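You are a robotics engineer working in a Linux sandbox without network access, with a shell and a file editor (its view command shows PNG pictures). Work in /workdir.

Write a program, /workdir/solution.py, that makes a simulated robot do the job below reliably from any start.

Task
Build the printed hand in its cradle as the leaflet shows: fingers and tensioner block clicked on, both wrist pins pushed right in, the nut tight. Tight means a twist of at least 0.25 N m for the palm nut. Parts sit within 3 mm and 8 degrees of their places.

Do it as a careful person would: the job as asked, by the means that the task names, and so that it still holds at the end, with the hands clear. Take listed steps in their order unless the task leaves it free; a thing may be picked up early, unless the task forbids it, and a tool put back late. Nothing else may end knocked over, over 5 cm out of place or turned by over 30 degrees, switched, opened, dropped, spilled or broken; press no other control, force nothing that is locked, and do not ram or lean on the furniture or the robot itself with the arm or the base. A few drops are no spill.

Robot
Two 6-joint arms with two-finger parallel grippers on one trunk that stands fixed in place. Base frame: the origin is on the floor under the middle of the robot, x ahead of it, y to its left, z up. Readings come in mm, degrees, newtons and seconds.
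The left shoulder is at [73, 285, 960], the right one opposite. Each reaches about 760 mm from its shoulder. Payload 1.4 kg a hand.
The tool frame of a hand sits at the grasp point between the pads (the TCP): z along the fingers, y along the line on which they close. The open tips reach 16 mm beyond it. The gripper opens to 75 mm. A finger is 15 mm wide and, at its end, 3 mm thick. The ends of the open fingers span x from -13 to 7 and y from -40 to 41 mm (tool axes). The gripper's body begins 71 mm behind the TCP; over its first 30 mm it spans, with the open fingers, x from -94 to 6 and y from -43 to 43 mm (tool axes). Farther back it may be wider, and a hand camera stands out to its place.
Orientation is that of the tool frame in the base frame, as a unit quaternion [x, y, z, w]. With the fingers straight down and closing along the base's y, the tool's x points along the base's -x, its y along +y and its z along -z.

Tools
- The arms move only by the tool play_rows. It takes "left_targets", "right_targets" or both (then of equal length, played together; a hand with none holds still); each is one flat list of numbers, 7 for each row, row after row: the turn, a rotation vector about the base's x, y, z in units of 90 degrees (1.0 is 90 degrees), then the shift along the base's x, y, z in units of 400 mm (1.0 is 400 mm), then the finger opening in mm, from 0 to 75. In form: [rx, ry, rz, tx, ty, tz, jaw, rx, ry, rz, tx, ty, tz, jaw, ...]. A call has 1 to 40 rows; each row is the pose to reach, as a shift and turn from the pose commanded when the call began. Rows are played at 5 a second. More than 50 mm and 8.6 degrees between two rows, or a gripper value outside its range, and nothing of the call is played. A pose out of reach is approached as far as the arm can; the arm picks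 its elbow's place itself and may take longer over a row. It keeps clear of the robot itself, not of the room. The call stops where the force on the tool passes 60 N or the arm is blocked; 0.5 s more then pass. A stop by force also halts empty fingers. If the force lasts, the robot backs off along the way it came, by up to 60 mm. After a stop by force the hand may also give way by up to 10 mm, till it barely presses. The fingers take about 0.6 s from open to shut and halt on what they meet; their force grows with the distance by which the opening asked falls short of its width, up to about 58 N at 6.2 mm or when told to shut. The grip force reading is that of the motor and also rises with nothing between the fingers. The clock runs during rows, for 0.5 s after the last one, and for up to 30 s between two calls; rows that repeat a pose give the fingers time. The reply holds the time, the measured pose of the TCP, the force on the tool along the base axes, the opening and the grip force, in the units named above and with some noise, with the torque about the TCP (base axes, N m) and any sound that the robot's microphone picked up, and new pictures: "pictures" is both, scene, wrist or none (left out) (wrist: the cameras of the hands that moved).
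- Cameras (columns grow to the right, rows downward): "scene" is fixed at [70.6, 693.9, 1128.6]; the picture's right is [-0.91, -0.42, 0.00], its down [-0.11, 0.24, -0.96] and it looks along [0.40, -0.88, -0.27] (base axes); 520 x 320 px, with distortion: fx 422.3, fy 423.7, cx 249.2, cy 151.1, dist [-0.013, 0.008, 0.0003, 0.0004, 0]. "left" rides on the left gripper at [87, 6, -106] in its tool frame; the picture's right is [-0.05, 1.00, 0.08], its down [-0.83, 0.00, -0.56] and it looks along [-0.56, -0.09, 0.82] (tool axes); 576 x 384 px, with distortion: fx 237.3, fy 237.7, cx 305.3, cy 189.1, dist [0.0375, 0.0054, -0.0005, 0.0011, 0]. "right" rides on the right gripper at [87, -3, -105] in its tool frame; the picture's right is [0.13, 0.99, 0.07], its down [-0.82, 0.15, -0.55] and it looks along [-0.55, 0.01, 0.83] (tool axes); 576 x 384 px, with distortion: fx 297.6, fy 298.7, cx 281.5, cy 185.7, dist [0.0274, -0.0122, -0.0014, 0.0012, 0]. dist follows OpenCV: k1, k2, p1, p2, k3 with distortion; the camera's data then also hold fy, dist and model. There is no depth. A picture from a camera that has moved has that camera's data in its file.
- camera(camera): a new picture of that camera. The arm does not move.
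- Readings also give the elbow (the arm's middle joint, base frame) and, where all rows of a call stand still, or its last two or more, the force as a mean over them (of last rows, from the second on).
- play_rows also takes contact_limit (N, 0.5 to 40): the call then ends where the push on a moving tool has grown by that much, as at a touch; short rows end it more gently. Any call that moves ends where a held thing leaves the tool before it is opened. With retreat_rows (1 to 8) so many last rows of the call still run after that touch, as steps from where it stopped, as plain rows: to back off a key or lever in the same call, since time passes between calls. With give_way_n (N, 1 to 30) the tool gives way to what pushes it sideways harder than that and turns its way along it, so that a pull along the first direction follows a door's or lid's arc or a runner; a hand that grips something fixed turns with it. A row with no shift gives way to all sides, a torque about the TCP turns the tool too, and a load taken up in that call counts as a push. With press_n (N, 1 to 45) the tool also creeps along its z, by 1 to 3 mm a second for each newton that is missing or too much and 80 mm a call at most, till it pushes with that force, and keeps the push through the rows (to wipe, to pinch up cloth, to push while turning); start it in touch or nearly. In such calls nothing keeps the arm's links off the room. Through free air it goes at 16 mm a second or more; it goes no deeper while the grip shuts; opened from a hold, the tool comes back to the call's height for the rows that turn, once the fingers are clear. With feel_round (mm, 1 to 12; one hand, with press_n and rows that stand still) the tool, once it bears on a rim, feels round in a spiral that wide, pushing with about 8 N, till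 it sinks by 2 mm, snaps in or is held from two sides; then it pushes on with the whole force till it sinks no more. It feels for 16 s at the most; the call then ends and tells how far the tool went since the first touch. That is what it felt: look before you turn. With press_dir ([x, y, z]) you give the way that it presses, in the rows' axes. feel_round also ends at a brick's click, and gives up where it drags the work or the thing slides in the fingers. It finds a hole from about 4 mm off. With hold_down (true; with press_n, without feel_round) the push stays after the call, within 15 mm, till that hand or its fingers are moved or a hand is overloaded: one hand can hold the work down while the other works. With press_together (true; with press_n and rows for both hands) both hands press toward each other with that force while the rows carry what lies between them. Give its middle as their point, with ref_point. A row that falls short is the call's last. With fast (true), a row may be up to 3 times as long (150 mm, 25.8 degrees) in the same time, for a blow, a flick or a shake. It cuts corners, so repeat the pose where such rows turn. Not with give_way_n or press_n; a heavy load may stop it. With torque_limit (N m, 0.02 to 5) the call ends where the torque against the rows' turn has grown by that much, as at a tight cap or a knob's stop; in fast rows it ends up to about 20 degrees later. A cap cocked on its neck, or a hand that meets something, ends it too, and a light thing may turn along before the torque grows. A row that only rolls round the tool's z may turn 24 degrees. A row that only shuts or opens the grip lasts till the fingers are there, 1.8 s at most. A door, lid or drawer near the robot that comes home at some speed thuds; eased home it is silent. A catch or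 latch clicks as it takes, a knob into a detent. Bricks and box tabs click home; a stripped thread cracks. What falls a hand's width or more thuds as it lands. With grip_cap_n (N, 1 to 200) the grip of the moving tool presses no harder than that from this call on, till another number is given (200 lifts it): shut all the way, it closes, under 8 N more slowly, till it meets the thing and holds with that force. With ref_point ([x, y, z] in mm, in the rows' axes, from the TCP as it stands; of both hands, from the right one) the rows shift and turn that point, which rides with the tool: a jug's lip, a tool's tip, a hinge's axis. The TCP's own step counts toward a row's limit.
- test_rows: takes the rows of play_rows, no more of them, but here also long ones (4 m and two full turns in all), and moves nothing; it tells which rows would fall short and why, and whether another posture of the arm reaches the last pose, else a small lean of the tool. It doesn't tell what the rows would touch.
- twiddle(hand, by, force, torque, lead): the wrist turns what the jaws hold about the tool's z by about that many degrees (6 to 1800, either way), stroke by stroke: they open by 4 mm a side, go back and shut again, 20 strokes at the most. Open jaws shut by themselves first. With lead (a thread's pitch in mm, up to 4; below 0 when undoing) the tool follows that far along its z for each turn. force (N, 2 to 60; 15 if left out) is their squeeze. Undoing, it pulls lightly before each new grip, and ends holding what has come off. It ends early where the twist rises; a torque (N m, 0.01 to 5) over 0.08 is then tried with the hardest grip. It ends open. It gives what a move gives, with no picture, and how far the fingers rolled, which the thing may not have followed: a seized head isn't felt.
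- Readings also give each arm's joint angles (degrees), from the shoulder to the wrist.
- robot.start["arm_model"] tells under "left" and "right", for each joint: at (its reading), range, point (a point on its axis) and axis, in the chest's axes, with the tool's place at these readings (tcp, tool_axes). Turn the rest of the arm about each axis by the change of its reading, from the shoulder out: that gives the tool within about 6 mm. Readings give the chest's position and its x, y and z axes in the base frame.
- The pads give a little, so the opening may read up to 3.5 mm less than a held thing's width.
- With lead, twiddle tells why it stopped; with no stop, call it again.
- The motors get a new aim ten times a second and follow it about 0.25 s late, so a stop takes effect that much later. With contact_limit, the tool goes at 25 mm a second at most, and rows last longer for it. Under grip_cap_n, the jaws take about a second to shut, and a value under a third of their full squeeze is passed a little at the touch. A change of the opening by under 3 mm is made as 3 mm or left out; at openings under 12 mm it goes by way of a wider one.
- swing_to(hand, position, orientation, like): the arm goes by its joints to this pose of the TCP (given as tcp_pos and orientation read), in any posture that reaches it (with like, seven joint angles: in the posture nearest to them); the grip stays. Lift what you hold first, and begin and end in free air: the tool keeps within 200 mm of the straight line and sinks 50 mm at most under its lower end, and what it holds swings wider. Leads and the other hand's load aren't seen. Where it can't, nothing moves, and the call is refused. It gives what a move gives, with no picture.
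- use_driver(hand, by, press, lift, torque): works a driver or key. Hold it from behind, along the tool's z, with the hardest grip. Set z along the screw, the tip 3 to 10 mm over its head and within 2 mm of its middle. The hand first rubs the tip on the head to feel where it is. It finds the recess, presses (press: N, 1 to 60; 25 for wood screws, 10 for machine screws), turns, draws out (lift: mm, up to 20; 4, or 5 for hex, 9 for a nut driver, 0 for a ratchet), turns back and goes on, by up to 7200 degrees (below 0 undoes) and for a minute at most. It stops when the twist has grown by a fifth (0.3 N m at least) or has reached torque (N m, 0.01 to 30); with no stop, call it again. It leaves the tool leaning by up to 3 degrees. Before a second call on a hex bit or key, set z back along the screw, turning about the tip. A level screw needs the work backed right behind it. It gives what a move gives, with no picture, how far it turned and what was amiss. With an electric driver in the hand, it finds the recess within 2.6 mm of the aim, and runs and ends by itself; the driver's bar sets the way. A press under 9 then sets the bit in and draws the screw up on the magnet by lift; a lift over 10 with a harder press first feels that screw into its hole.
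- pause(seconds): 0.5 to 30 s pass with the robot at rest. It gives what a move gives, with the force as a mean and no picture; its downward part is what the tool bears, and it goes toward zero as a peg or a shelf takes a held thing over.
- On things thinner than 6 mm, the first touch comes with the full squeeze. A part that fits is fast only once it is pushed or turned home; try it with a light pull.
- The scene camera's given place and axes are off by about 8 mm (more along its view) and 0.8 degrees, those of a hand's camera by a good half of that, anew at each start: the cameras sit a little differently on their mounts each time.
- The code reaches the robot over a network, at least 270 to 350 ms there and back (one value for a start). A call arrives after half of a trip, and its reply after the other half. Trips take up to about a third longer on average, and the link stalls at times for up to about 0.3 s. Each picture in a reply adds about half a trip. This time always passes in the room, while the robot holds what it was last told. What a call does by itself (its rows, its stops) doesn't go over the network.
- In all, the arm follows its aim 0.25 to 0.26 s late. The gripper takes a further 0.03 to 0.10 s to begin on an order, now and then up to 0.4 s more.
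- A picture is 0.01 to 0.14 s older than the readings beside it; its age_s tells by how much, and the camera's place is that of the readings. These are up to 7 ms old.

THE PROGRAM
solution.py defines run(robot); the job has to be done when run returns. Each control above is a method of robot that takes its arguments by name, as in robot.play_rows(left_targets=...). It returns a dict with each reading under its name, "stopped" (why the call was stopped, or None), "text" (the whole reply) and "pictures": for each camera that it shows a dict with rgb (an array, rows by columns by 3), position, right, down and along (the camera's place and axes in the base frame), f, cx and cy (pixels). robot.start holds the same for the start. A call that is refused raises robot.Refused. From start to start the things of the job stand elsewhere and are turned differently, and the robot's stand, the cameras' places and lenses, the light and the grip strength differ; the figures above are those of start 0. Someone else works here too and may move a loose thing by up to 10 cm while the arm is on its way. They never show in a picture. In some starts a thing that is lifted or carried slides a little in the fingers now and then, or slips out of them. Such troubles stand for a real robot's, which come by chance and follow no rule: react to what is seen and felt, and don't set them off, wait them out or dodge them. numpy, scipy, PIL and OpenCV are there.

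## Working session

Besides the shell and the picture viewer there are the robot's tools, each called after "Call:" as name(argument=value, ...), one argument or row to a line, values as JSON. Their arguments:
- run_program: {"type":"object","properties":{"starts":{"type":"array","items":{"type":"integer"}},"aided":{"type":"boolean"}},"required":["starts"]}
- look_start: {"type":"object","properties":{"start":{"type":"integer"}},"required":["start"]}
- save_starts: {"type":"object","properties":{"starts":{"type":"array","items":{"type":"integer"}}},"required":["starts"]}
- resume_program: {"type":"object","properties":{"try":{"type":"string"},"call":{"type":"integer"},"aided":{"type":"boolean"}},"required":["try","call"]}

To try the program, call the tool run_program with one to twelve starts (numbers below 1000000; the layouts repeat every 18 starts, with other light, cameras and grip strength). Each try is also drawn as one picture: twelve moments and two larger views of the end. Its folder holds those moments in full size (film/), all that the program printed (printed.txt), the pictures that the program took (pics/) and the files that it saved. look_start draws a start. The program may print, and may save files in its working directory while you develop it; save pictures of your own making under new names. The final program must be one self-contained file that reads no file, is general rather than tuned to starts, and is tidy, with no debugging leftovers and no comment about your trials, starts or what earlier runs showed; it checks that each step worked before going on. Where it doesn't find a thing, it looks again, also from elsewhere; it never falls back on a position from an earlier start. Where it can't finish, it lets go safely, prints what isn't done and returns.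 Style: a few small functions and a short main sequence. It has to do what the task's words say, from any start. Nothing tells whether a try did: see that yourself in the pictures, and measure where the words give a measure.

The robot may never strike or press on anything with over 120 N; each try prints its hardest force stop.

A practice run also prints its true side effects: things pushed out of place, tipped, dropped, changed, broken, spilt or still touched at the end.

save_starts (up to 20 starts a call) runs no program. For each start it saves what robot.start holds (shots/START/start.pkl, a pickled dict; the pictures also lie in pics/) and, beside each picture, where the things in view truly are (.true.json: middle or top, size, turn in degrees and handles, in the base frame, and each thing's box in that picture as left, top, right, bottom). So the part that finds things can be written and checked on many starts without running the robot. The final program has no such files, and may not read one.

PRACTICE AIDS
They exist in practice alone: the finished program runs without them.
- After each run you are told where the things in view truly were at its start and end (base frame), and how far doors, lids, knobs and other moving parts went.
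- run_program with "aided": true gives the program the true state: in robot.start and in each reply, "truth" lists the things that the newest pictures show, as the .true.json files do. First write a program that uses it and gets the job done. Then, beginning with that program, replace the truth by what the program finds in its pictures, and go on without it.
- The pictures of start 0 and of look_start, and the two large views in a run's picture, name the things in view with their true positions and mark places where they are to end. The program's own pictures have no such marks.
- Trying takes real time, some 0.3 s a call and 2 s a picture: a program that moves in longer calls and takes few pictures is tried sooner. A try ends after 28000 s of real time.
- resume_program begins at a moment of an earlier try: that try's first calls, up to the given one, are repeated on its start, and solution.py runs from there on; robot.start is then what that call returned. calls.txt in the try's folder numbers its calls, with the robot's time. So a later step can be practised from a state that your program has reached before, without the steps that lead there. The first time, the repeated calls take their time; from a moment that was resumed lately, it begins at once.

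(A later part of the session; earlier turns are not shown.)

```bash
cd /workdir && cat src/40_arm.py
```

```text
# ---------------------------------------------------------------- arms

SET_OFF, UPPER_ARM, FOREARM, WRIST, TOOL = 20.0, 264.0, 252.2, 74.0, np.array([44, 0, 166.3])
LIMITS = np.array([[-140, -85, 13, -86.5, -85, -116], [140, 115, 158, 86.5, 85, 116]])
STIFFNESS = np.array([80, 80, 80, 10, 10, 10]) * np.pi / 180  # N m a degree
FRICTION = np.array([0.28, 0.85, 0.45, 0.35, 0.35, 0.35])  # how far a moving joint trails its aim
TAKE_UP = np.array([0.3, 0.12, 0.15, 0.2, 0.3, 0.3])  # the turn over which its friction changes sides
OUT_OF_REACH = 'a pose was out of reach'


def forward(q):
    """The tool's pose, seen from the arm's foot, at joint angles q."""
    lean = np.cumsum(q[1:4])
    wrist = np.array([UPPER_ARM, FOREARM, WRIST]) @ np.exp(1j * np.radians(lean))
    return (at(yaw=q[0]) @ pose((0, lean[2], 0), (SET_OFF + wrist.imag, 0, wrist.real))
            @ pose((q[4], 0, 0)) @ at(yaw=q[5]) @ at(*TOOL))


def inverse(T):
    """Joint angles for one or many tool poses. Out of reach, the elbow is past its limit."""
    x, y, z = np.moveaxis(T[..., :3, 3] - T[..., :3, :3] @ TOOL, -1, 0)
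    bearing = np.arctan2(y, x)
    axes = (T[..., 0, :3] + 1j * T[..., 1, :3]) * np.exp(-1j * bearing)[..., None]
    lean = np.arctan2(axes[..., 2].real, T[..., 2, 2])
    reach = z + 1j * (np.hypot(x, y) - SET_OFF) - WRIST * np.exp(1j * lean)
    elbow = np.arccos(np.clip((abs(reach) ** 2 - UPPER_ARM ** 2 - FOREARM ** 2) / (2 * UPPER_ARM * FOREARM), -1, 0.975))
    shoulder = np.angle(reach / (UPPER_ARM + FOREARM * np.exp(1j * elbow)))
    return np.degrees(np.stack([bearing, shoulder, elbow, (lean - shoulder - elbow + np.pi) % (2 * np.pi) - np.pi,
                                -np.arcsin(axes[..., 2].imag), np.arctan2(axes[..., 0].imag, axes[..., 1].imag)], -1))


def lead(q, force, point, torque=0):
    """How far past q the joints have to aim for a force at a point and a torque about z, all in the tool's frame."""
    steps = np.array([twist(inv(forward(q) @ at(*point)) @ forward(q + step) @ at(*point)) for step in np.degrees(np.eye(6) / 1000)])
    return (steps[:, 3:] @ force + 1000 * np.radians(steps[:, 2]) * torque) / STIFFNESS


def strain(q):
    """A cost that grows as the joints near their limits, and is endless beyond them."""
    room = np.minimum(q - LIMITS[0], LIMITS[1] - q) / (1, 1, 2.5, 1, 1, 1)
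    return np.where(room.min(-1) < 2, np.inf, 12 * (ramp(room, 14, 2) ** 2).sum(-1))


def sag(q):
    """How far the joints give under the arm's own weight."""
    upper, fore, hand = np.moveaxis(np.sin(np.radians(np.cumsum(q[..., 1:4], axis=-1))), -1, 0)
    return np.multiply.outer(0.3 * upper + 0.17 * fore, np.eye(6)[1]) + np.multiply.outer(0.45 * hand, np.eye(6)[3])


def camera_pose(data):
    T = at(*data['position'])
    T[:3, :3] = Rotation.from_matrix(np.transpose([data['right'], data['down'], data['along']])).as_matrix()
    return T


class Trouble(Exception):
    """A step did not work."""


class Arm:
    """One arm. Its poses are true ones: the readings, corrected by what the camera has seen."""

    def __init__(self, robot, side, estimate):
        self.robot, self.side, self.estimate = robot, side, estimate
        self.foot = Frame(estimate, None, at(60, 300 if side == 'left' else -300, 960), (0.3, 0.5, 0.1, 12, 12, 4))
        self.offsets = estimate.unknowns(0.8, 0.8, 0.8, 3, 3, 3)
        self.q, self.drag, self.bias = np.zeros((3, 6))
        self.sounds, self.astray = '', False
        self.note(robot.start)
        self.aim, self.jaw, self.view = self.q, 75, None
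        bracket = inv(self.foot.base @ forward(self.q)) @ camera_pose(robot.start['pictures'][side])
        self.bracket = Frame(estimate, None, bracket, (0.4, 0.4, 0.4, 8, 8, 15))
        home = np.array([0, 20, 75, 85, 0, 0])
        estimate.learn(self.unknowns(), lambda: np.r_[(self.real(home) - self.foot.base @ forward(home))[:3, 3] / 3, 0, 0, 0])

    def note(self, reply):
        T = at(*reply[self.side + '_tcp_pos'])
        T[:3, :3] = Rotation.from_quat(reply[self.side + '_orientation']).as_matrix()
        q = inverse(inv(self.foot.base) @ T)
        self.q, self.drag, self.opening = q, self.drags([q])[0], reply[self.side + '_opening']
        self.force, self.torque = np.array([reply[self.side + '_ft_force'], reply[self.side + '_wrist_torque']])
        self.posture = list(map(float, reply[self.side + '_joint angles']))
        self.sounds += reply.get('heard', '')
        return reply

    def drags(self, path):
        """How far friction holds each joint back along a path from here."""
        drags = [self.drag]
        for turn in np.diff([self.q, *path], axis=0):
            drags.append(drags[-1] + (np.sign(turn) * FRICTION - drags[-1]) * (1 - np.exp(-abs(turn) / TAKE_UP)))
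        return np.array(drags[1:])

    def unknowns(self):
        return np.r_[self.foot.own, self.offsets]

    def real(self, q):
        return self.foot.pose() @ forward(q + self.estimate.x[self.offsets] + sag(q))

    def find_camera(self, data):
        """Learns from the fingers in a picture how the camera sits on its bracket."""
        picture, jaws = Picture(data), Shape(jaw_solids(self.side, self.opening))
        seen = inv(self.bracket.base)
        poses = shifted(seen, around(12, 1), around(12, 1), around(26, 2))
        index = jaws.edges(self.bracket.base[:3, 3], 400)
        seen = poses[picture.agreement(jaws, poses, index, 2).argmax()]
        for _ in range(2):
            seen, _ = picture.fit(jaws, seen, jaws.edges(inv(seen)[:3, 3]), (0.4, 0.4, 0.4, 5, 5, 5))
        self.estimate.learn(self.bracket.own, lambda: twist(self.bracket.pose() @ seen) / 0.2)
        self.estimate.solve()

    def photograph(self):
        self.view = View(self, self.robot.camera(camera=self.side)['pictures'][self.side], self.opening)
        return self.view

    def correction(self):
        return self.view.tool.local() if self.view else np.eye(4)

    def tool(self):
        return self.real(self.q) @ self.correction()

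    def joints(self, T):
        q = inverse(inv(self.foot.pose()) @ T @ inv(self.correction()))
        return q - sag(q) - self.estimate.x[self.offsets]

    def strain(self, T):
        """The cost of a pose, which has to be within reach both as it is read and as it truly is."""
        q = self.joints(T)
        q[..., 2] = np.minimum(q[..., 2], inverse(inv(self.foot.base) @ T)[..., 2])
        return strain(q)

    def play(self, aims, **options):
        """Sends the arm through the given joint angles. Returns why it did not get to the last, if so."""
        start, poses = forward(self.aim), []
        for a, b in itertools.pairwise([self.aim, *aims]):
            step = twist(inv(forward(a)) @ forward(b))
            poses += map(forward, np.linspace(a, b, int(max(norm(step[:3]) / 8.3, norm(step[3:]) / 45)) + 2)[1:])
        rows = [[*twist(T @ inv(start))[:3] / 90, *(T - start)[:3, 3] / 400, self.jaw] for T in poses]
        reply = self.note(self.robot.play_rows(**{self.side + '_targets': np.ravel(rows).tolist()}, **options))
        mishap = reply['stopped'] or any(key.startswith(self.side + ' hand') for key in reply) and OUT_OF_REACH
        self.aim = aims[-1]
        if mishap:
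            self.steady()
        return mishap

    def steady(self):
        """Makes the pose that the arm has got to the commanded one, which a call that ends early leaves open."""
        T, self.aim, self.astray = self.foot.base @ forward(self.q), self.q, True
        with contextlib.suppress(self.robot.Refused):
            self.note(self.robot.swing_to(hand=self.side, position=T[:3, 3].tolist(), like=self.posture,
                                          orientation=Rotation.from_matrix(T[:3, :3]).as_quat().tolist()))
            self.astray = False

    def follow(self, waypoints, pace=32):
        """Moves through free air by way of the given joint angles. Tells whether all were within reach."""
        path = []
        for a, b in itertools.pairwise([self.q, *np.clip(waypoints, *LIMITS)]):
            steps = [twist(inv(A) @ B) for A, B in itertools.pairwise(map(forward, np.linspace(a, b, 6)))]
            count = 5 * max(max(norm(step[:3]) / 7, norm(step[3:]) / pace) for step in steps)
            path += list(np.linspace(a, b, int(count) + 2)[1:])
        for batch in np.array_split(path + self.drags(path) + self.bias, len(path) // 20 + 1):
            mishap = self.play(batch)
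            if mishap is OUT_OF_REACH:
                return False
            if mishap:
                raise Trouble(mishap)
        surprise = self.aim - self.q - self.drag - self.bias
        self.bias = np.clip(self.bias + np.where(abs(surprise) > 1, 1, 0.6) * surprise, -2, 2)
        return True

    def glide(self, T):
        start = self.tool()
        step = twist(inv(start) @ T)
        shares = np.linspace(0, 1, int(norm(step[3:]) / 12) + 2)[1:]
        return self.follow([self.joints(start @ untwist(step * share)) for share in shares])

    def rise(self, height):
        self.glide(at(z=height) @ self.tool())
        if self.astray:
            self.steady()

    def settle(self, T, within):
        """Moves to a pose till the tool is within the given distance, or distances along x, y and z."""
        for leeway in (1, 1, 1, 1, 1, 1, 1.3, 1.6, 2, 3):
            if norm((self.tool() - T)[:3, 3] / within) < leeway and near(self.tool(), T, 7, leeway) or not self.glide(T):
                break
        if not near(self.tool(), T, 7, 3):
            raise Trouble('the hand was held up')

    def press(self, T, force=(0, 0, 0), point=(0, 0, 0), torque=0, rows=4):
        """Moves to a pose where the tool may touch something, and pushes at a point of the tool's frame."""
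        q = self.joints(T)
        aim = q + self.drags([q])[0] + self.bias + lead(q, force @ T[:3, :3], point, torque)
        rows = max(rows, min(int(abs(aim - self.aim).max() / 1.5), 16))
        return self.play(np.linspace(self.aim, aim, rows + 1)[1:])

    def snap_in(self, T, points):
        """Presses down at the given points in turn, harder and harder, till something is heard to snap."""
        for force, point in itertools.product((12, 22, 32, 42, 52, 60, 67), points):
            if 'snap' in self.sounds or self.press(T, -force * Z, moved(inv(T), point)) or norm(self.force) > 55:
                break
        self.press(T)

    def turn(self, poses, torque):
        """Moves through the given poses with a light push along the fingers and a torque about them."""
        path = self.joints(poses)
        return self.play(path + self.drags(path) + self.bias + [lead(q, 5 * Z, (0, 0, 0), torque) for q in path])

    def aloft(self, T):
        """A pose over T from which the arm can swing round, clear of the table's things and of the trunk."""
        spot = (T - self.foot.base)[:2, 3]
        spot = self.foot.base[:2, 3] + unit(spot) * np.clip(norm(spot), 280, 430)
        return at(*spot - T[:2, 3], max(0, 900 - T[2, 3])) @ T

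    def travel(self, T):
        start = self.tool()
        waypoints = [T] if near(start, T, 70, 25) else [self.aloft(start), self.aloft(T), T]
        self.follow(self.joints(np.array(waypoints)))

    def park(self):
        rest = self.real(np.array([70 if self.side == 'left' else -70, 16, 80, 82, 0, 0]))
        if not near(self.tool(), rest, 30, 10):
            self.travel(rest)

    def grip(self, jaw, force=200):
        self.jaw = min(jaw, 75)
        self.play([self.aim] * 3, grip_cap_n=force)
```

```bash
cd /workdir && cat src/50_world.py
```

```text
# ---------------------------------------------------------------- what has been seen

HUES = {'purple': (265, 35), 'red': (357, 16), 'orange': (21, 14), 'yellow': (47, 16), 'green': (125, 55),
        'blue': (222, 25), 'pink': (335, 20), 'brass': (43, 18)}
ON_TABLE, IN_PLACE = (0.5, 0.5, 30, 50, 50, 0.3), (0.4, 0.4, 1.5, 1.5, 1, 0.4)
GRIPPED, SLIPPED = (2, 3, 2, 1, 0.7, 1), (3, 15, 3, 6, 1, 6)
FIRM, LOOSE = (4, 4, 5, 5, 5, 5), (6, 6, 10, 20, 20, 20)


class Estimate:
    """Robust least squares over everything seen so far."""

    def __init__(self):
        self.x, self.spread, self.facts = np.zeros(0), np.zeros(0), []

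    def unknowns(self, *spread):
        self.x, self.spread = np.r_[self.x, np.zeros(len(spread))], np.r_[self.spread, spread]
        return np.arange(len(self.x))[-len(spread):]

    def learn(self, index, misfit):
        """Notes that misfit(), six numbers that depend on the given unknowns, should vanish."""
        now, slopes = misfit(), np.zeros((6, len(index)))
        for column, i in enumerate(index):
            self.x[i] += 0.01
            slopes[:, column] = (misfit() - now) / 0.01
            self.x[i] -= 0.01
        self.facts.append((slopes.ravel(), np.tile(index, 6), [len(index)] * 6, now - slopes @ self.x[index]))

    def solve(self):
        slopes, columns, counts, base = map(np.concatenate, zip(*self.facts))
        slopes = sparse.csr_matrix((slopes, columns, np.r_[0, np.cumsum(counts)]), (len(base), len(self.x)))
        for tolerance in (1000, 100, 20, 20):
            misfit = ((base + slopes @ self.x).reshape(-1, 6) ** 2).sum(1)
            weighted = slopes.T @ sparse.diags(np.repeat(1 / (1 + misfit / tolerance), 6))
            self.x = spsolve((weighted @ slopes + sparse.diags(self.spread ** -2)).tocsc(), -weighted @ base)


class Frame:
    """A pose that hangs on another one, with six unknown corrections about a pivot."""

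    def __init__(self, estimate, parent, base, spread, pivot=None):
        self.estimate, self.parent, self.base, self.own = estimate, parent, base, estimate.unknowns(*spread)
        self.pivot = base if pivot is None else at(*pivot)
        self.beyond = inv(self.pivot) @ base

    def unknowns(self):
        return np.r_[self.parent.unknowns(), self.own] if self.parent else self.own

    def local(self):
        return self.pivot @ untwist(self.estimate.x[self.own]) @ self.beyond

    def pose(self):
        return self.parent.pose() @ self.local() if self.parent else self.local()


class Posture:
    """Where an arm's tool truly is at given joint readings."""

    def __init__(self, arm, q):
        self.unknowns, self.pose = arm.unknowns, functools.partial(arm.real, q)


class Hand:
    """An arm's tool as it stood for its latest picture: what a held thing hangs on."""

    def __init__(self, arm):
        self.arm = arm

    def unknowns(self):
        return self.arm.view.tool.unknowns()

    def pose(self):
        return self.arm.view.tool.pose()


class View(Picture):
    """A picture of a hand camera, with the gripper blanked out and its grey used to balance the colours."""

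    def __init__(self, arm, data, opening):
        super().__init__(data)
        self.arm = arm
        q = inverse(inv(arm.foot.base) @ camera_pose(data) @ inv(arm.bracket.base))
        self.stretch = ramp(q[2], 45, 20) ** 2  # the readings are least true with the elbow nearly straight
        self.tool = Frame(arm.estimate, Posture(arm, q), np.eye(4), np.repeat([0.15 + self.stretch / 3, 0.6 + 6 * self.stretch], 3))
        gripper = np.zeros(self.free.shape, np.uint8)
        for corners, _ in jaw_solids(arm.side, opening) + [(box(-94, 2, -48, 48, -110, -70), 'own')]:
            cv2.fillConvexPoly(gripper, cv2.convexHull(np.int32(self.pixels(moved(inv(arm.bracket.pose()), corners)))), 1)
        self.free &= cv2.dilate(gripper, np.ones((7, 7))) == 0
        grey = np.median(unit(self.rgb[gripper > 0] + 2.0), axis=0)
        hsv = cv2.cvtColor(cv2.GaussianBlur(np.float32(self.rgb / grey), (0, 0), 0.8), cv2.COLOR_RGB2HSV)
        self.hsv = np.float16(hsv / (1, 1, np.median(hsv[self.free, 2])))

    def camera(self):
        return self.tool.pose() @ self.arm.bracket.pose()

    def likeness(self, colour, pixels):
        """How much the given pixels look like a colour, from 0 to 1."""
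        hue, saturation, value = np.moveaxis(np.float32(self.read(self.hsv, pixels)), -1, 0)
        if colour == 'black':
            return ramp(value, 1.0, 0.4) * ramp(saturation * value, 0.3, 0.1)
        if colour == 'white':
            return ramp(value, 0.5, 1.2) * ramp(saturation, 0.35, 0.08)
        if colour == 'grey':
            return ramp(saturation, 0.35, 0.15)
        middle, width = HUES[colour]
        return np.exp(-(((hue - middle + 180) % 360 - 180) / width) ** 2) * ramp(saturation, 0.1, 0.8 if 0 < middle < 60 else 0.6)


class Thing:
    def __init__(self, name, colour, solids, spacing=1.2):
        self.name, self.colour, self.shape, self.frame = name, colour, Shape(solids, spacing), None
        self.rests = [at(z=-self.shape.corners[:, 2].min())]
        self.least_score = {'white': 0.38, 'black': 0.27, 'brass': 0.27}.get(colour, 0.19)

    def unknowns(self):
        return self.frame.unknowns()

    def pose(self):
        return self.frame.pose()


class Sighting:
    """A thing fitted into one view. Its pose is the camera's view of it, in the kit's units."""

    def __init__(self, view, thing, guess, index, spread=LOOSE):
        self.view, self.thing, shape = view, thing, thing.shape
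        self.pose, self.firmness = view.fit(shape, guess, index, spread)
        self.edges = view.agreement(shape, [self.pose], index, 0.3)[0]
        pixels = view.pixels(moved(self.pose, shape.skin))
        shown = view.shows(pixels) & ~shape.hides(inv(self.pose)[:3, 3], shape.skin)
        matches = [view.likeness(colour, pixels[shown & (shape.skin_paints == paint)])
                   for paint, colour in (('own', thing.colour), ('black', 'black'))]
        self.colours = min([match.mean() for match in matches if len(match) > 4], default=0)
        self.score = self.edges * np.sqrt(self.colours)


class World:
    def __init__(self, things):
        self.estimate, self.things = Estimate(), things
        self.table = Frame(self.estimate, None, at(400, 0, 742), (0.01, 0.01, 0.01, 0.01, 0.01, 12))
        self.size = self.estimate.unknowns(6)

    @property
    def scale(self):
        return 0.95 + self.estimate.x[self.size[0]] / 100

    @property
    def level(self):
        return self.table.pose()[2, 3]

    def rescaled(self, T, power=1):
        T = np.array(T)
        T[..., :3, 3] *= self.scale ** power
        return T

    def seen_from(self, view, T):
        return self.rescaled(inv(view.camera()) @ T, -1)

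    def middle(self, thing):
        return moved(thing.pose(), thing.shape.middle * self.scale)

    def hidden(self, view, points, skip=None, margin=-0.3):
        """Which points lie behind a thing whose place is known."""
        hidden, eye = np.zeros(len(points), bool), view.camera()[:3, 3]
        rays = unit(points - eye)
        for thing in self.things:
            if thing.frame and thing is not skip:
                close = ~hidden & (norm(np.cross(rays, self.middle(thing) - eye), axis=1) < thing.shape.radius + 5)
                if close.any():
                    inward = inv(thing.pose())
                    hidden[close] = thing.shape.hides(moved(inward, eye) / self.scale,
                                                     moved(inward, points[close]) / self.scale, margin)
        return hidden

    def open_edges(self, view, thing, seen):
        """The edge points of a thing that a view shows, and their share of those that face it."""
        index = thing.shape.edges(inv(seen)[:3, 3])
        points = moved(seen, thing.shape.points[index])
        shown = view.shows(view.pixels(points)) & (points[:, 2] > 20)
        shown[shown] = ~self.hidden(view, moved(view.camera(), points[shown] * self.scale), thing)
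        return index[shown], shown.sum() / max(len(index), 1)

    def accept(self, sighting):
        view, frame = sighting.view, sighting.thing.frame
        ray = sighting.pose[:3, :3].T @ moved(sighting.pose, sighting.thing.shape.middle)
        doubt = inv(sighting.firmness + np.eye(6) * 1e-4) + np.diag([12 / sighting.thing.shape.radius] * 3 + [0.25] * 3) ** 2
        doubt[3:, 3:] += np.outer(ray, ray) * (0.6 / sighting.thing.shape.radius) ** 2
        weight = np.linalg.cholesky(inv(doubt)).T
        index = np.unique(np.r_[view.tool.unknowns(), view.arm.bracket.own, frame.unknowns(), self.size])
        self.estimate.learn(index, lambda: weight @ twist(inv(sighting.pose) @ self.seen_from(view, frame.pose())))

    def put(self, thing, T, parent, spread, pivot=None):
        """Hangs a thing on a parent at about pose T. The spread is meant along the parent's axes."""
        local = inv(parent.pose()) @ T
        thing.frame = Frame(self.estimate, parent, local, spread, local[:3, 3] if pivot is None else pivot)

    def track(self, view, thing, doubt=3, least=0.35, spread=LOOSE):
        """The thing as a view shows it within doubt of where it is expected; None if too little of it is in sight."""
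        seen = self.seen_from(view, thing.pose())
        middle = moved(seen, thing.shape.middle)
        if middle[2] < 0.45 * norm(middle) - thing.shape.radius or norm(middle) > 400 + 3 * thing.shape.radius:
            return None
        index, share = self.open_edges(view, thing, seen)
        if share >= least:
            steps = around(doubt, max(norm(middle) / 220, doubt / 20))
            poses = shifted(seen, steps, steps)
            seen = poses[view.agreement(thing.shape, poses, index[::len(index) // 200 + 1], 1.2).argmax()]
            index, share = self.open_edges(view, thing, seen)
        return Sighting(view, thing, seen, index, spread) if share >= least else None

    def spots(self, views, thing, centre, reach):
        """Places on the table where the views show a patch of a thing's colour, the clearest first."""
        x, y = np.meshgrid(around(reach[0], 3), around(reach[1], 3))
        points = moved(centre, np.dstack([x, y, 0 * x]))
        points[..., 2] = self.level + 0.6 * np.ptp(thing.shape.corners[:, 2])
        window = np.ones((int(thing.shape.radius / 3) * 2 + 3,) * 2)
        total, weights = np.zeros(x.shape), np.full(x.shape, 0.1)
        for view in views:
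            seen = moved(inv(view.camera()), points)
            pixels, distance = view.pixels(seen), norm(seen, axis=2)
            shown = view.shows(pixels) & (seen[..., 2] > 20) & (distance < 500 + 2 * thing.shape.radius)
            like = np.ones(x.shape, np.float32)
            like[shown] = view.likeness(thing.colour, pixels[shown])
            weight = shown * (300 / distance) ** 2
            total += weight * cv2.morphologyEx(like, cv2.MORPH_TOPHAT, window)
            weights += weight
        like = np.subtract(*[cv2.GaussianBlur(total / weights, (0, 0), thing.shape.radius / k) for k in (10, 3)])
        peaks = (like == cv2.dilate(like, window)) & (like > 0.03)
        return points[peaks][np.argsort(-like[peaks])]

    def witnesses(self, views, thing, spot):
        """The views that show a spot and what lies around it, the nearest first."""
        ring = spot + prism(np.vstack([circle(0, 0, k * thing.shape.radius, 6) for k in (0.3, 0.7)]), 0, 0)
        shares = [(view.shows(view.pixels(moved(inv(view.camera()), ring))) & ~self.hidden(view, ring, thing, 1)).mean()
                  for view in views]
        ranked = [(norm(view.camera()[:3, 3] - spot) / share ** 2, view) for view, share in zip(views, shares) if share > 0.7]
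        return [view for distance, view in sorted(ranked, key=lambda pair: pair[0]) if distance < 550 + 3 * thing.shape.radius]

    def examine(self, view, thing, spot, rests):
        """The best sighting of a thing that lies near a spot."""
        shape, sightings = thing.shape, []
        steps = around(4 + shape.radius / 4, max(norm(spot - view.camera()[:3, 3]) / 160, shape.radius / 20))
        for rest in rests:
            lying, scores, guesses = self.rescaled(at(*-moved(rest, shape.middle)[:2]) @ rest), [], []
            for yaw in range(0, 360, 10):
                poses = self.seen_from(view, shifted(at(*spot[:2], self.level, yaw) @ lying, steps, steps))
                agreement = view.agreement(shape, poses, shape.edges(inv(poses[len(poses) // 2])[:3, 3], 200), 1.2)
                scores.append(agreement.max())
                guesses.append(poses[agreement.argmax()])
            peaks = scores * (scores >= np.maximum(np.roll(scores, 1), np.roll(scores, -1)))
            sightings += [Sighting(view, thing, guesses[i], shape.edges(inv(guesses[i])[:3, 3], 600))
                          for i in np.argsort(-peaks)[:3]]
        best = max(sightings, key=lambda sighting: sighting.score)
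        return min((sighting for sighting in sightings if sighting is best or sighting.score > 0.7 * best.score),
                   key=lambda sighting: view.unexplained(shape, sighting.pose, moved(best.pose, shape.middle)))

    def find(self, thing, views, centre, reach, rests):
        """Looks for a thing within reach (x, y) of a pose on the table. Tells whether it was found."""
        best, tried = (thing.least_score, None, []), 0
        for spot in self.spots(views, thing, centre, reach)[:80]:
            witnesses = self.witnesses(views, thing, spot)[:4] if tried < 8 else []
            tried += bool(witnesses)
            for view in witnesses[:2]:
                self.put(thing, self.grounded(self.examine(view, thing, spot, rests), rests), self.table, ON_TABLE)
                sightings = list(filter(None, (self.track(view, thing, 4, 0.6, FIRM) for view in witnesses)))
                score = sum(sighting.score for sighting in sightings) / (len(sightings) + 0.2)
                best = max(best, (score, thing.frame, sightings), key=lambda trial: trial[0])
        thing.score, thing.frame, sightings = best
        for sighting in sightings:
            self.accept(sighting)
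        self.estimate.solve()
        return bool(sightings)

    def grounded(self, sighting, rests):
        """The pose on the table that looks most like a sighting."""
        camera, middle = sighting.view.camera(), sighting.thing.shape.middle * self.scale
        T = camera @ self.rescaled(sighting.pose)
        rest = self.rescaled(max(rests, key=lambda rest: rest[2, :3] @ T[2, :3]))
        ray, middle = moved(T, middle) - camera[:3, 3], moved(rest, middle)
        spot = camera[:3, 3] + ray * (self.level + middle[2] - camera[2, 3]) / ray[2]
        return at(*spot, yaw_of(T @ inv(rest))) @ at(*-middle) @ rest

    def calibrate(self, views, things):
        """Learns the arms' errors, the table's height and the kit's size from parts that several views show."""
        sightings, known = [], len(self.estimate.facts)
        for thing in things:
            found = [self.examine(view, thing, spot, thing.rests[:1]) for view in views
                     for spot in self.spots([view], thing, at(450, -100), (330, 800))[:2] if self.witnesses([view], thing, spot)]
            best = max(found, key=lambda sighting: sighting.score, default=None)
            if best and best.score > 0.25:
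                self.put(thing, self.grounded(best, thing.rests[:1]), self.table, ON_TABLE)
                sightings += [sighting for sighting in found if sighting.score > 0.6 * best.score
                              and near(self.grounded(sighting, thing.rests[:1]), thing.pose(), 80, 20)]
        for _ in range(3):
            del self.estimate.facts[known:]
            for sighting in sightings:
                self.accept(sighting)
            self.estimate.solve()

    def find_fixture(self, thing, views, centre, reach, exact=True):
        """Finds a large thing by its outline, within reach (x, y, turn) of a pose on the table."""
        for step, blur in ((8, 4), (2, 1.2)):
            poses = np.vstack([shifted(centre @ at(yaw=yaw), around(reach[0], step), around(reach[1], step))
                               for yaw in around(reach[2], step / 2)])
            scores = 0
            for view in views:
                seen = self.seen_from(view, poses @ self.rescaled(thing.rests[0]))
                index = thing.shape.edges(inv(seen[len(seen) // 2])[:3, 3], 150)
                scores += view.agreement(thing.shape, seen, index, blur)
            centre, reach = poses[scores.argmax()], (12, 12, 6)
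        self.put(thing, centre @ self.rescaled(thing.rests[0]), self.table, (0.1, 0.1, 10, 30, 30, 1))
        sightings = [sighting for view in views if (sighting := self.track(view, thing, 3, 0.25)) and sighting.edges > 0.2]
        for sighting in sightings if exact else []:
            self.accept(sighting)
        self.estimate.solve()
        return len(sightings) > 1
```

```bash
cd /workdir && cat src/60_plan.py src/20_shapes.py
```

```text
# ---------------------------------------------------------------- the parts, in the leaflet's order

PAD, FINGERTIP = np.array([[-2, 0, 8], [5.7, 0, 14.2]])
ON_PALM = [(46, y, 20.7) for y in range(-40, 41, 10)]  # where a fingertip can hold the hand down
ON_LINKS = [moved(knuckle, (x, 0, 18.1)) for knuckle, *_ in FINGERS.values() for x in (-16, 13, 24)]


class Part(Thing):
    """A loose part. It goes to its place on a base from an offset, the entry, where it may first touch.

    Each grip is a point, a closing direction and a width; those as wide as the first serve to mount the part.
    """

    def __init__(self, name, colour, solids, base, place, entry, grips, falls=(), turns=(0,), lean=12, clicks=False):
        super().__init__(name, colour, solids)
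        self.base, self.places, self.entry = base, [place @ at(yaw=turn) for turn in turns], entry
        self.grips, self.lean, self.clicks, self.touched, self.mounted = grips, lean, clicks, False, False
        for fall in map(pose, falls):
            self.rests.append(at(z=-moved(fall, self.shape.corners)[:, 2].min()) @ fall)

    def likely_rests(self):
        return self.rests if self.touched else self.rests[:1]


def finger_part(name, colour, solids, base, place, middle, end):
    grips = [((middle, 0, 9.5), Y, 16.4), ((middle, 0, 9), Z, 18), ((end / 2 - 3.6, 0, 9), X, end + 7.3)]
    return Part(f'{colour} {name}', colour, solids, base, place, 13 * Z, grips, (90 * X, -90 * X, 180 * X), clicks=True)


def wrist_pin(name, cuff, side):
    solids = [(prism(circle(0, 0, 9.6, 6), -10.7, 0, 0), 'own'), (prism(circle(0, 0, 3.1), 0, 16, 0), 'steel')]
    return Part(name, 'black', solids, cuff, at(54.5, 39.9 * side, 14.3, -90 * side), 16 * side * Y,
                [((-12.5, 0, 0), Y, 19.2), ((3, 0, 0), X, 27.5)], [-90 * Y], lean=-24, clicks=True)


def kit(cradle):
    palm = Part('palm', 'blue', palm_solids(), cradle, at(), 8.5 * Z,
                [((3.5, 0, 14), unit(Y + skew * X), 14.8) for skew in (0, 0.5, -0.5)] + [((-22, 0, 12), Y, 64.6)])
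    links = [finger_part('link', colour, link_solids(length), palm, knuckle, length / 2 - 2, length + 7.3)
             for colour, (knuckle, length, _, _) in FINGERS.items()]
    tips = [finger_part('tip', link.colour, tip_solids(length), link, at(joint), 17, length)
            for link, (_, joint, length, _) in zip(links, FINGERS.values())]
    bar = Part('tendon bar', 'pink', [slab(6.9, 24.4, 14.2), dot(0, 0, 3.6, 14.2)], palm, at(27.7, 0, 4.1), 23 * Z,
               [((0, 0, 10), Y, 48.8), ((0, 0, 8), X, 13.8), ((0, 0, 7), Z, 14.6)], (90 * Y, -90 * Y), (0, 180))
    cover = Part('cover', 'white', cover_solids(), palm, at(0, 0, 20.7), 16.6 * Z, [((14.9, 0, 7.5), X, 53)])
    nut = Part('nut', 'brass', [(prism(circle(0, 0, 12.4, 24), 0, 11.4), 'own'), dot(0, 0, 3.2, 11.4)], palm,
               at(2.2, 0, 37.3), 1 * Z, [((0, 0, 8.5), Y, 24.8)], turns=range(0, 360, 20), lean=0)
    cuff = Part('cuff', 'blue', cuff_solids(), palm, at(-78.8), 24 * Z,
                [((0, 0, 51), Y, 14.6), ((0, 0, 51), X, 25.4), ((54, 37, 15), Y, 6), ((54, -37, 15), Y, 6)])
    pins = [wrist_pin('first wrist pin', cuff, -1), wrist_pin('second wrist pin', cuff, 1)]
    block = Part('tensioner block', 'white', [slab(20.2, 13.9, 15)], cuff, at(z=43.1), 9.5 * Z,
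                 [((0, 0, 9.5), Y, 27.8), ((0, 0, 9), X, 40.4), ((0, 0, 7.5), Z, 15)], (90 * X, -90 * X), (0, 180), clicks=True)
    return [palm, *links, *tips, bar, cover, nut, cuff, *pins, block]


# ---------------------------------------------------------------- planning

TRUNK = Shape([(box(-100, 166, -440, 440, 789, 864), 'own')]
              + [(prism(circle(60, y, 70), 900, 1040), 'own') for y in (300, -300)], 100)
Grasp = collections.namedtuple('Grasp', 'cost arm hold width opening slack mounts')


@functools.cache
def gripper_points(side, opening):
    bulk = [box(-94, 0, -45, 45, -90, -69), prism(circle(-44, 0, 36, 8), -200, -90), box(0, 99, -20, 20, -131, -112)]
    shape = Shape(jaw_solids(side, opening) + [(corners, 'bulk') for corners in bulk], 4)
    return np.vstack([shape.points, shape.corners])


def clearance(world, arm, T, opening, part, part_pose):
    """The room that the open gripper has at pose T, with the part lying at part_pose."""
    points = gripper_points(arm.side, round(min(opening, 75)))
    as_read = moved(arm.foot.base @ forward(arm.joints(T)), points)
    allowance, points = 0.05 * norm((points - PAD) * (1, 0.3, 1), axis=1), moved(T, points)
    room = points[:, 2] - world.level + 6 - allowance
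    for thing in world.things:
        if thing.frame:
            inside = moved(inv(part_pose if thing is part else thing.pose()), points) / world.scale
            close = norm(inside - thing.shape.middle, axis=1) < thing.shape.radius + 15
            if close.any():
                room[close] = np.minimum(room[close], thing.shape.depths(inside[close]).min(1))
    return min((room - allowance).min(), TRUNK.depths(np.vstack([points, as_read])).min() / 3)


def grasps(world, arms, part, T, slacks=((0, 0, 0),)):
    """All ways to hold a part that lies at pose T. With slack, the closing jaws turn the part into line."""
    down = -T[2, :3]
    for (number, (point, axis, width)), sign in itertools.product(enumerate(part.grips), (1, -1)):
        if abs(axis @ down) > 0.5:
            continue
        allowed = [slack for slack in slacks if np.radians(abs(slack[0])) * width < np.ptp(part.shape.corners @ down) / 2]
        square = at(*np.multiply(point, world.scale))
        square[:3, 0], square[:3, 1] = unit(np.cross(sign * axis, down)), sign * axis
        square[:3, 2] = np.cross(square[:3, 0], square[:3, 1])
        for lean in range(-54, 61, 6):
            hold = square @ pose((0, -lean, 0)) @ at(*-PAD * (part.lean != 0, 1, 1))
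            deepest = ((moved(hold, [(5.7, 0, 14.2), (-6.4, 0, 14.2)]) - square[:3, 3]) @ down).max()
            hold = at(*(6 * world.scale - deepest) * down) @ hold
            mounts = width == part.grips[0][2] and down[2] < -0.9 and abs(lean - part.lean) <= (18 if part.lean else 0)
            for arm, slack, place in itertools.product(arms, allowed, part.places[:len(part.places) // 2 or 1]):
                cost = 4 * (number > 0) + ((lean - part.lean) / 10) ** 2 + norm(slack)
                across = (width * world.scale + 14 * abs(np.sin(np.radians(slack[2])))) / np.cos(np.radians(slack[2]))
                yield Grasp(cost, arm, inv(part.places[0]) @ place @ hold, width * world.scale, across, slack,
                            mounts and not any(slack))


def tool_pose(grasp, T):
    rise = np.sin(np.radians(abs(grasp.slack[0]))) * grasp.opening / 2
    return at(z=rise) @ T @ grasp.hold @ pose(grasp.slack, PAD) @ at(*-PAD)


def feasible(world, part, T, options, gap, most=10, least_room=0):
    """The cheapest grasps that reach the part at pose T and have room with the jaws a gap wider than the part."""
    opened = [grasp._replace(opening=grasp.opening + gap) for grasp in options]
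    rated = [grasp._replace(cost=grasp.cost + grasp.arm.strain(tool_pose(grasp, T))) for grasp in opened]
    chosen = []
    for grasp in sorted(rated, key=cost_of):
        if grasp.cost < np.inf and sum(other.arm is grasp.arm for other in chosen) < most:
            room = clearance(world, grasp.arm, tool_pose(grasp, T), grasp.opening, part, T)
            if room > least_room:
                chosen.append(grasp._replace(cost=grasp.cost + max(3 - room, 0) ** 2))
    return sorted(chosen, key=cost_of)


def cost_of(option):
    return option[0]


def mountings(world, arms, part):
    """The grasps with which a part can be put in its place."""
    found = []
    for place in part.places[:2]:
        T = part.base.pose() @ world.rescaled(place)
        found += feasible(world, part, T, [grasp for grasp in grasps(world, arms, part, T) if grasp.mounts], 4)
    return sorted(found, key=cost_of)


def pickups(world, arms, part, most=10):
    slacks = [(0, 0, 0)] + [(roll, 0, yaw) for roll in (-24, -12, 0, 12, 24) for yaw in (-40, -20, 0, 20, 40) if roll or yaw]
    for allowed, gap, least_room in ((slacks[:1], 12, 0), (slacks, 9, 0), (slacks, 7, -2.5)):
        found = feasible(world, part, part.pose(), grasps(world, arms, part, part.pose(), allowed), gap, most, least_room)
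        if found:
            break
    return found


def straddling(a, b, lean):
    """The tool's pose with a fingertip on each of two points."""
    T = at(*(a + b) / 2)
    T[:3, 0], T[:3, 1] = unit(np.cross(Z, b - a)), unit(b - a)
    T[:3, 2] = np.cross(T[:3, 0], T[:3, 1])
    return T @ pose((0, -lean, 0)) @ at(-5.7 if lean > 0 else 6.4, 0, -14.2)


def plan_bridge(world, arms, palm, spot, anchors):
    """The arm, the pose and the anchor with which one fingertip best presses on a spot while the other holds the palm down."""
    def cost(option):
        arm, T, anchor = option
        q, behind = arm.joints(T), (spot[:3, 3] - anchor) @ spot[:3, 0]
        if behind < 30 or norm(anchor - spot[:3, 3]) > 77 or strain(q) == np.inf:
            return np.inf
        ahead = lead(q, -35 * behind / (behind - 15) * T[2, :3], FINGERTIP)
        return strain(q) + min(strain(q + ahead), 30) + norm(ahead) / 3 + 400 / behind + 16 * (1 + T[2, 2])
    return min(((arm, straddling(*(spot[:3, 3], anchor)[::way], lean), anchor)
                for anchor in moved(palm.pose(), np.multiply(anchors, world.scale))
                for arm, way, lean in itertools.product(arms, (1, -1), range(-21, 46, 6))), key=cost)


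def plan_stroke(arm, centre):
    """The longest run of poses that turn the tool clockwise about a point, each as upright as the arm's reach allows."""
    tilts = [pose(lean * unit(np.cross((centre - arm.foot.base)[:3, 3], Z)), centre[:3, 3]) for lean in np.arange(0, 4, 0.25)]
    poses = np.array([[tilt @ at(yaw=yaw) @ pose(180 * X) @ at(2.5, 0, -10) for tilt in tilts] for yaw in range(0, 360, 7)])
    poses = poses[np.arange(len(poses)), (arm.strain(poses) < np.inf).argmax(1)]
    poses = poses[np.argsort(arm.joints(poses)[:, 5])]
    return max(np.split(poses, np.flatnonzero(arm.strain(poses) == np.inf)), key=len)[1:]


def cells(points):
    """Columns and rows in a map of the table."""
    return np.int32((points[:, :2] + (0, 1100)) / 2)


def free_poses(world, part, cradle, rest):
    """Poses on the table, lying on the given face, that leave a part room; and that room."""
    lying = world.rescaled(at(*-moved(rest, part.shape.middle)[:2]) @ rest)
    poses = np.vstack([shifted(at(450, 0, world.level, yaw) @ lying, around(260, 20), around(900, 20))
                       for yaw in range(0, 360, 15)])
    free = np.zeros((1100, 450), np.uint8)
    cv2.fillConvexPoly(free, cells(moved(cradle.pose(), [(220, 520, 0), (-98, 520, 0), (-160, 0, 0), (-98, -520, 0), (220, -520, 0)])), 1)
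    free[:, :95] = 0
    for thing in world.things:
        if thing.frame and thing is not part:
            cv2.fillConvexPoly(free, cv2.convexHull(cells(moved(thing.pose(), thing.shape.corners * world.scale))), 0)
    rim = part.shape.corners[ConvexHull(moved(rest, part.shape.corners)[:, :2]).vertices]
    probes = np.vstack([rim, part.shape.skin[:int(part.shape.radius)]])
    distances, room = 2 * cv2.distanceTransform(free, cv2.DIST_L2, 5), np.inf
    for probe in np.insert(probes * world.scale, 3, 1, axis=1):
        column, row = cells(poses @ probe).T
        room = np.minimum(room, distances[row, column])
    return poses[room > 8], room[room > 8]


def plan_rest(world, arm, part, cradle):
    """A pose on the table where an arm can lay down the part that it holds."""
    poses, room = free_poses(world, part, cradle, max(part.rests, key=lambda rest: rest[2, :3] @ part.pose()[2, :3]))
    return poses[(arm.strain(poses @ inv(part.frame.local())) - np.minimum(room, 60) + 99 * (poses[:, 0, 3] < 300)).argmin()]


def plan_relay(world, arms, part, cradle, onward):
    """A grasp and a pose on the table that bring a part to where one of the onward grasps can take it."""
    first = pickups(world, arms, part, 10 if part.pose()[2, 2] > 0.9 else 40)
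    for rest in part.rests:
        usable = [grasp for grasp in first if (rest @ grasp.hold)[2, 2] < -0.45 and abs((rest @ grasp.hold)[2, 1]) < 0.3]
        if not usable:
            continue
        poses, room = free_poses(world, part, cradle, rest)
        leaving = np.array([grasp.cost + 10 * (1 + (rest @ grasp.hold)[2, 2]) + grasp.arm.strain(poses @ grasp.hold)
                            for grasp in usable])
        taking = np.array([grasp.cost + grasp.arm.strain(poses @ inv(rest) @ part.rests[0] @ grasp.hold) for grasp in onward])
        costs = (leaving.min(0) + taking.min(0) + 10 * ramp(room, 40, 8)
                 + norm(poses[:, :2, 3] - part.pose()[:2, 3], axis=1) / 200 + 4 * ramp(poses[:, 0, 3], 340, 240))
        for i in np.argsort(costs)[:min(300, np.isfinite(costs).sum())]:
            pair = usable[leaving[:, i].argmin()], onward[taking[:, i].argmin()]
            if all(clearance(world, grasp.arm, poses[i] @ grasp.hold, grasp.width + 12, part, poses[i]) > 0
                   for grasp in pair[:1 + (rest is part.rests[0])]):
                return pair[0], poses[i]
    return None


def plan(world, arms, part, cradle):
    """How to take a part next: a grasp, and where to set it down first if it can't go straight to its place."""
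    options = mountings(world, arms, part)
    for margin in (8, np.inf) if options else ():
        onward = [grasp for grasp in options if grasp.cost < options[0].cost + margin]
        alike = [grasp._replace(hold=inv(place) @ part.places[0] @ grasp.hold) for grasp in onward for place in part.places]
        direct = feasible(world, part, part.pose(), alike, 8) if part.pose()[2, 2] > 0.9 else []
        found = (direct[0], None) if direct else plan_relay(world, arms, part, cradle, onward)
        if found:
            return found
    raise Trouble('it cannot be reached')


# ---------------------------------------------------------------- the kit
# All parts of a kit grow or shrink together; these are the measures at scale 1. The hand's frame lies between
# the cradle's pegs, with x towards the fingers and y towards the thumb.

FINGERS = {  # knuckle, length of the link, of the tip, and of the cradle's rest
    'green': (at(67.7, -39.1, 0, -12), 38.0, 35.5, 69.5),
    'yellow': (at(75.0, -13.1, 0, -4), 46.4, 42.3, 84.0),
    'orange': (at(77.1, 13.1, 0, 3), 48.7, 45.8, 89.3),
    'red': (at(71.8, 39.1, 0, 10), 44.1, 42.3, 81.8),
    'purple': (at(22.1, 60.2, 0, 46), 35.7, 33.8, 64.3)}


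def finger_section(x, width=8.2, height=18.1):
    k = width / 8.2
    return prism(mirrored([(width, 0), (width, height - 2.4 * k), (4.4 * k, height - 0.4 * k), (0, height)], 0), x, x, 0)


def finger_body(x0, x1):
    return [(np.vstack([finger_section(x0), finger_section(x1)]), 'own')]


def lobe(root, end, height, cut):
    """Outline of a lug with two cut corners."""
    neck = end - cut * np.sign(end - root)
    return [(root, 0), (neck, 0), (end, cut), (end, height - cut), (neck, height), (root, height)]


def fork(x):
    cheeks = [(prism(lobe(x - 8.8, x + 7.3, 13.7, 3.9), 4.1 * side, 8.2 * side, 1), 'own') for side in (1, -1)]
    return cheeks + [(prism(circle(x, 7.7, 1.8, 12), -4.1, 4.1, 1), 'steel')]


def hook():
    return [(prism([(-7.3, 10), (-7.3, 12.6), (-3.3, 16.6), (9, 16.6), (9, 10)], -3.7, 3.7, 1), 'own'),
            (box(-7.3, -2.7, -3.7, 3.7, 2.3, 10), 'own'), (box(2.7, 9, -3.7, 3.7, 2.3, 10), 'own')]


def dot(x, y, radius, top):
    return prism(circle(x, y, radius), top - 1, top + 0.1), 'dot'


def slab(x, y, height):
    return prism(mirrored(mirrored([(x, y - 2.2), (x - 2.2, y)], 0), 1), 0, height), 'own'


def arch(width, shoulder, top):
    radius = (width ** 2 + (top - shoulder) ** 2) / (2 * (top - shoulder))
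    angle = np.linspace(-1, 1, 11) * np.arcsin(width / radius)
    return np.vstack([(-width, 0), np.c_[radius * np.sin(angle), top - radius * (1 - np.cos(angle))], (width, 0)])


def link_solids(length):
    return hook() + finger_body(9, length - 8.8) + fork(length)


def tip_solids(length):
    seam = finger_section(length - 14.6, 8, 17.2)
    cap = np.vstack([seam, finger_section(length - 3.5, 6.8, 14.3), finger_section(length, 4.5, 7.9)])
    return hook() + [(np.vstack([finger_section(9), seam]), 'own'), (cap, 'black')]


def palm_solids():
    solids = [(prism(mirrored([(-12.7, 32.3), (-8.3, 33.54)], 1), 0, 20.7), 'own'),
              (box(41.4, 54.1, -47.6, 47.6, 0, 20.7), 'own'),
              (prism(mirrored([(-8.3, 28), (41.4, 41.8)], 1), 0, 4.1), 'own'),
              (prism(circle(2.2, 0, 7.4), 4.1, 20.7), 'own'),
              (prism(circle(2.2, 0, 3), 20.7, 37.3), 'steel'), (prism(circle(27.7, 0, 3.1), 4.1, 27), 'steel')]
    for side in (1, -1):
        solids += [(prism(np.array([(-8.3, 28), (-8.3, 33.54), (41.4, 47.6), (41.4, 41.8)]) * (1, side), 0, 20.7), 'own'),
                   (prism(lobe(-16.8, -32.6, 23.7, 4.1) + [(-12.7, 0), (-12.7, 20.7)], 26.3 * side, 32.3 * side, 1), 'own'),
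                   dot(0, 22.2 * side, 4.6, 4.1)]
    for colour, (knuckle, *_) in FINGERS.items():
        stub = fork(0) + finger_body(-30 if colour == 'purple' else -24, -8.8) + [dot(-12.3, 0, 3.8, 18.1)]
        solids += [(moved(knuckle, corners), paint) for corners, paint in stub]
    return solids


def cover_solids():
    return [(prism(mirrored([(-11.7, 31.9), (37.3, 45.5), (41.5, 41.3)], 1), 0, 8.4), 'own'),
            dot(2.2, 0, 3.2, 8.4), dot(27.7, 0, 3.2, 8.4)]


def cuff_solids():
    outer, inner = arch(39.9, 25.8, 41.9), arch(35.1, 23.9, 37.1)
    solids = [(prism([*outer[i:i + 2], *inner[i:i + 2]], -46.8, 42.7, 0), 'own') for i in range(len(outer) - 1)]
    for side in (1, -1):
        solids += [(prism(lobe(42.7, 63, 23.6, 2.5), 33.9 * side, 39.9 * side, 1), 'own'),
                   (prism(circle(54.5, 14.3, 3.5), 33.8 * side, 40 * side, 1), 'dot')]
    return solids + [(box(-20, 20, -14, 14, 41.1, 43.1), 'own'), (box(-12.7, 12.7, -7.3, 7.3, 43.1, 52.6), 'own')]


def cradle_solids():
    return ([(box(-145.5, 135.3, -95.2, 132.5, -19.8, -13.9), 'own'), (box(-104.3, -92.3, 52.2, 124.7, -15, -13.8), 'dot'),
             (box(-132, -1.7, -46.8, 46.8, -13.9, 0), 'rest'), (box(-132, -128, -46.8, 46.8, 0, 4.9), 'rest'),
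             (prism(mirrored([(-1.7, 46.8), (66, 55.6)], 1), -13.9, 0), 'rest'),
             (prism(arch(34.3, 22, 36.8), -115.3, -49.8, 0), 'rest')]
            + [(moved(knuckle, box(-28, rest, -9.9, 9.9, -13.9, 0)), 'rest') for knuckle, _, _, rest in FINGERS.values()]
            + [(prism(circle(0, 22.2 * side, 2.7), 0, 8.5), 'steel') for side in (1, -1)])


def jaw_solids(side, opening):
    """The two fingers of a gripper, in its tool frame."""
    sign = 1 if side == 'left' else -1
    tip = [(14.2, -6.4, 0, 2.7), (-12.4, -30.2, 1, 7.45)]
    solids = [box(-45, 5.7, sign * (opening / 2 - 35.1), sign * (opening / 2 + 3), -69.1, -64.3)]
    for way, root in ((sign, [(-49.5, -61.9, 3, 23), (-69.1, -94, 3, 23)]),
                      (-sign, [(-54.5, -65.7, 3, 25.1), (-62.5, -80, 3, 25.1)])):
        rings = [box(back, 5.7, way * (opening / 2 + inner), way * (opening / 2 + outer), z, z)
                 for z, back, inner, outer in tip + root]
        solids += [np.vstack(pair) for pair in zip(rings, rings[1:])]
    return [(corners, 'own') for corners in solids]
```

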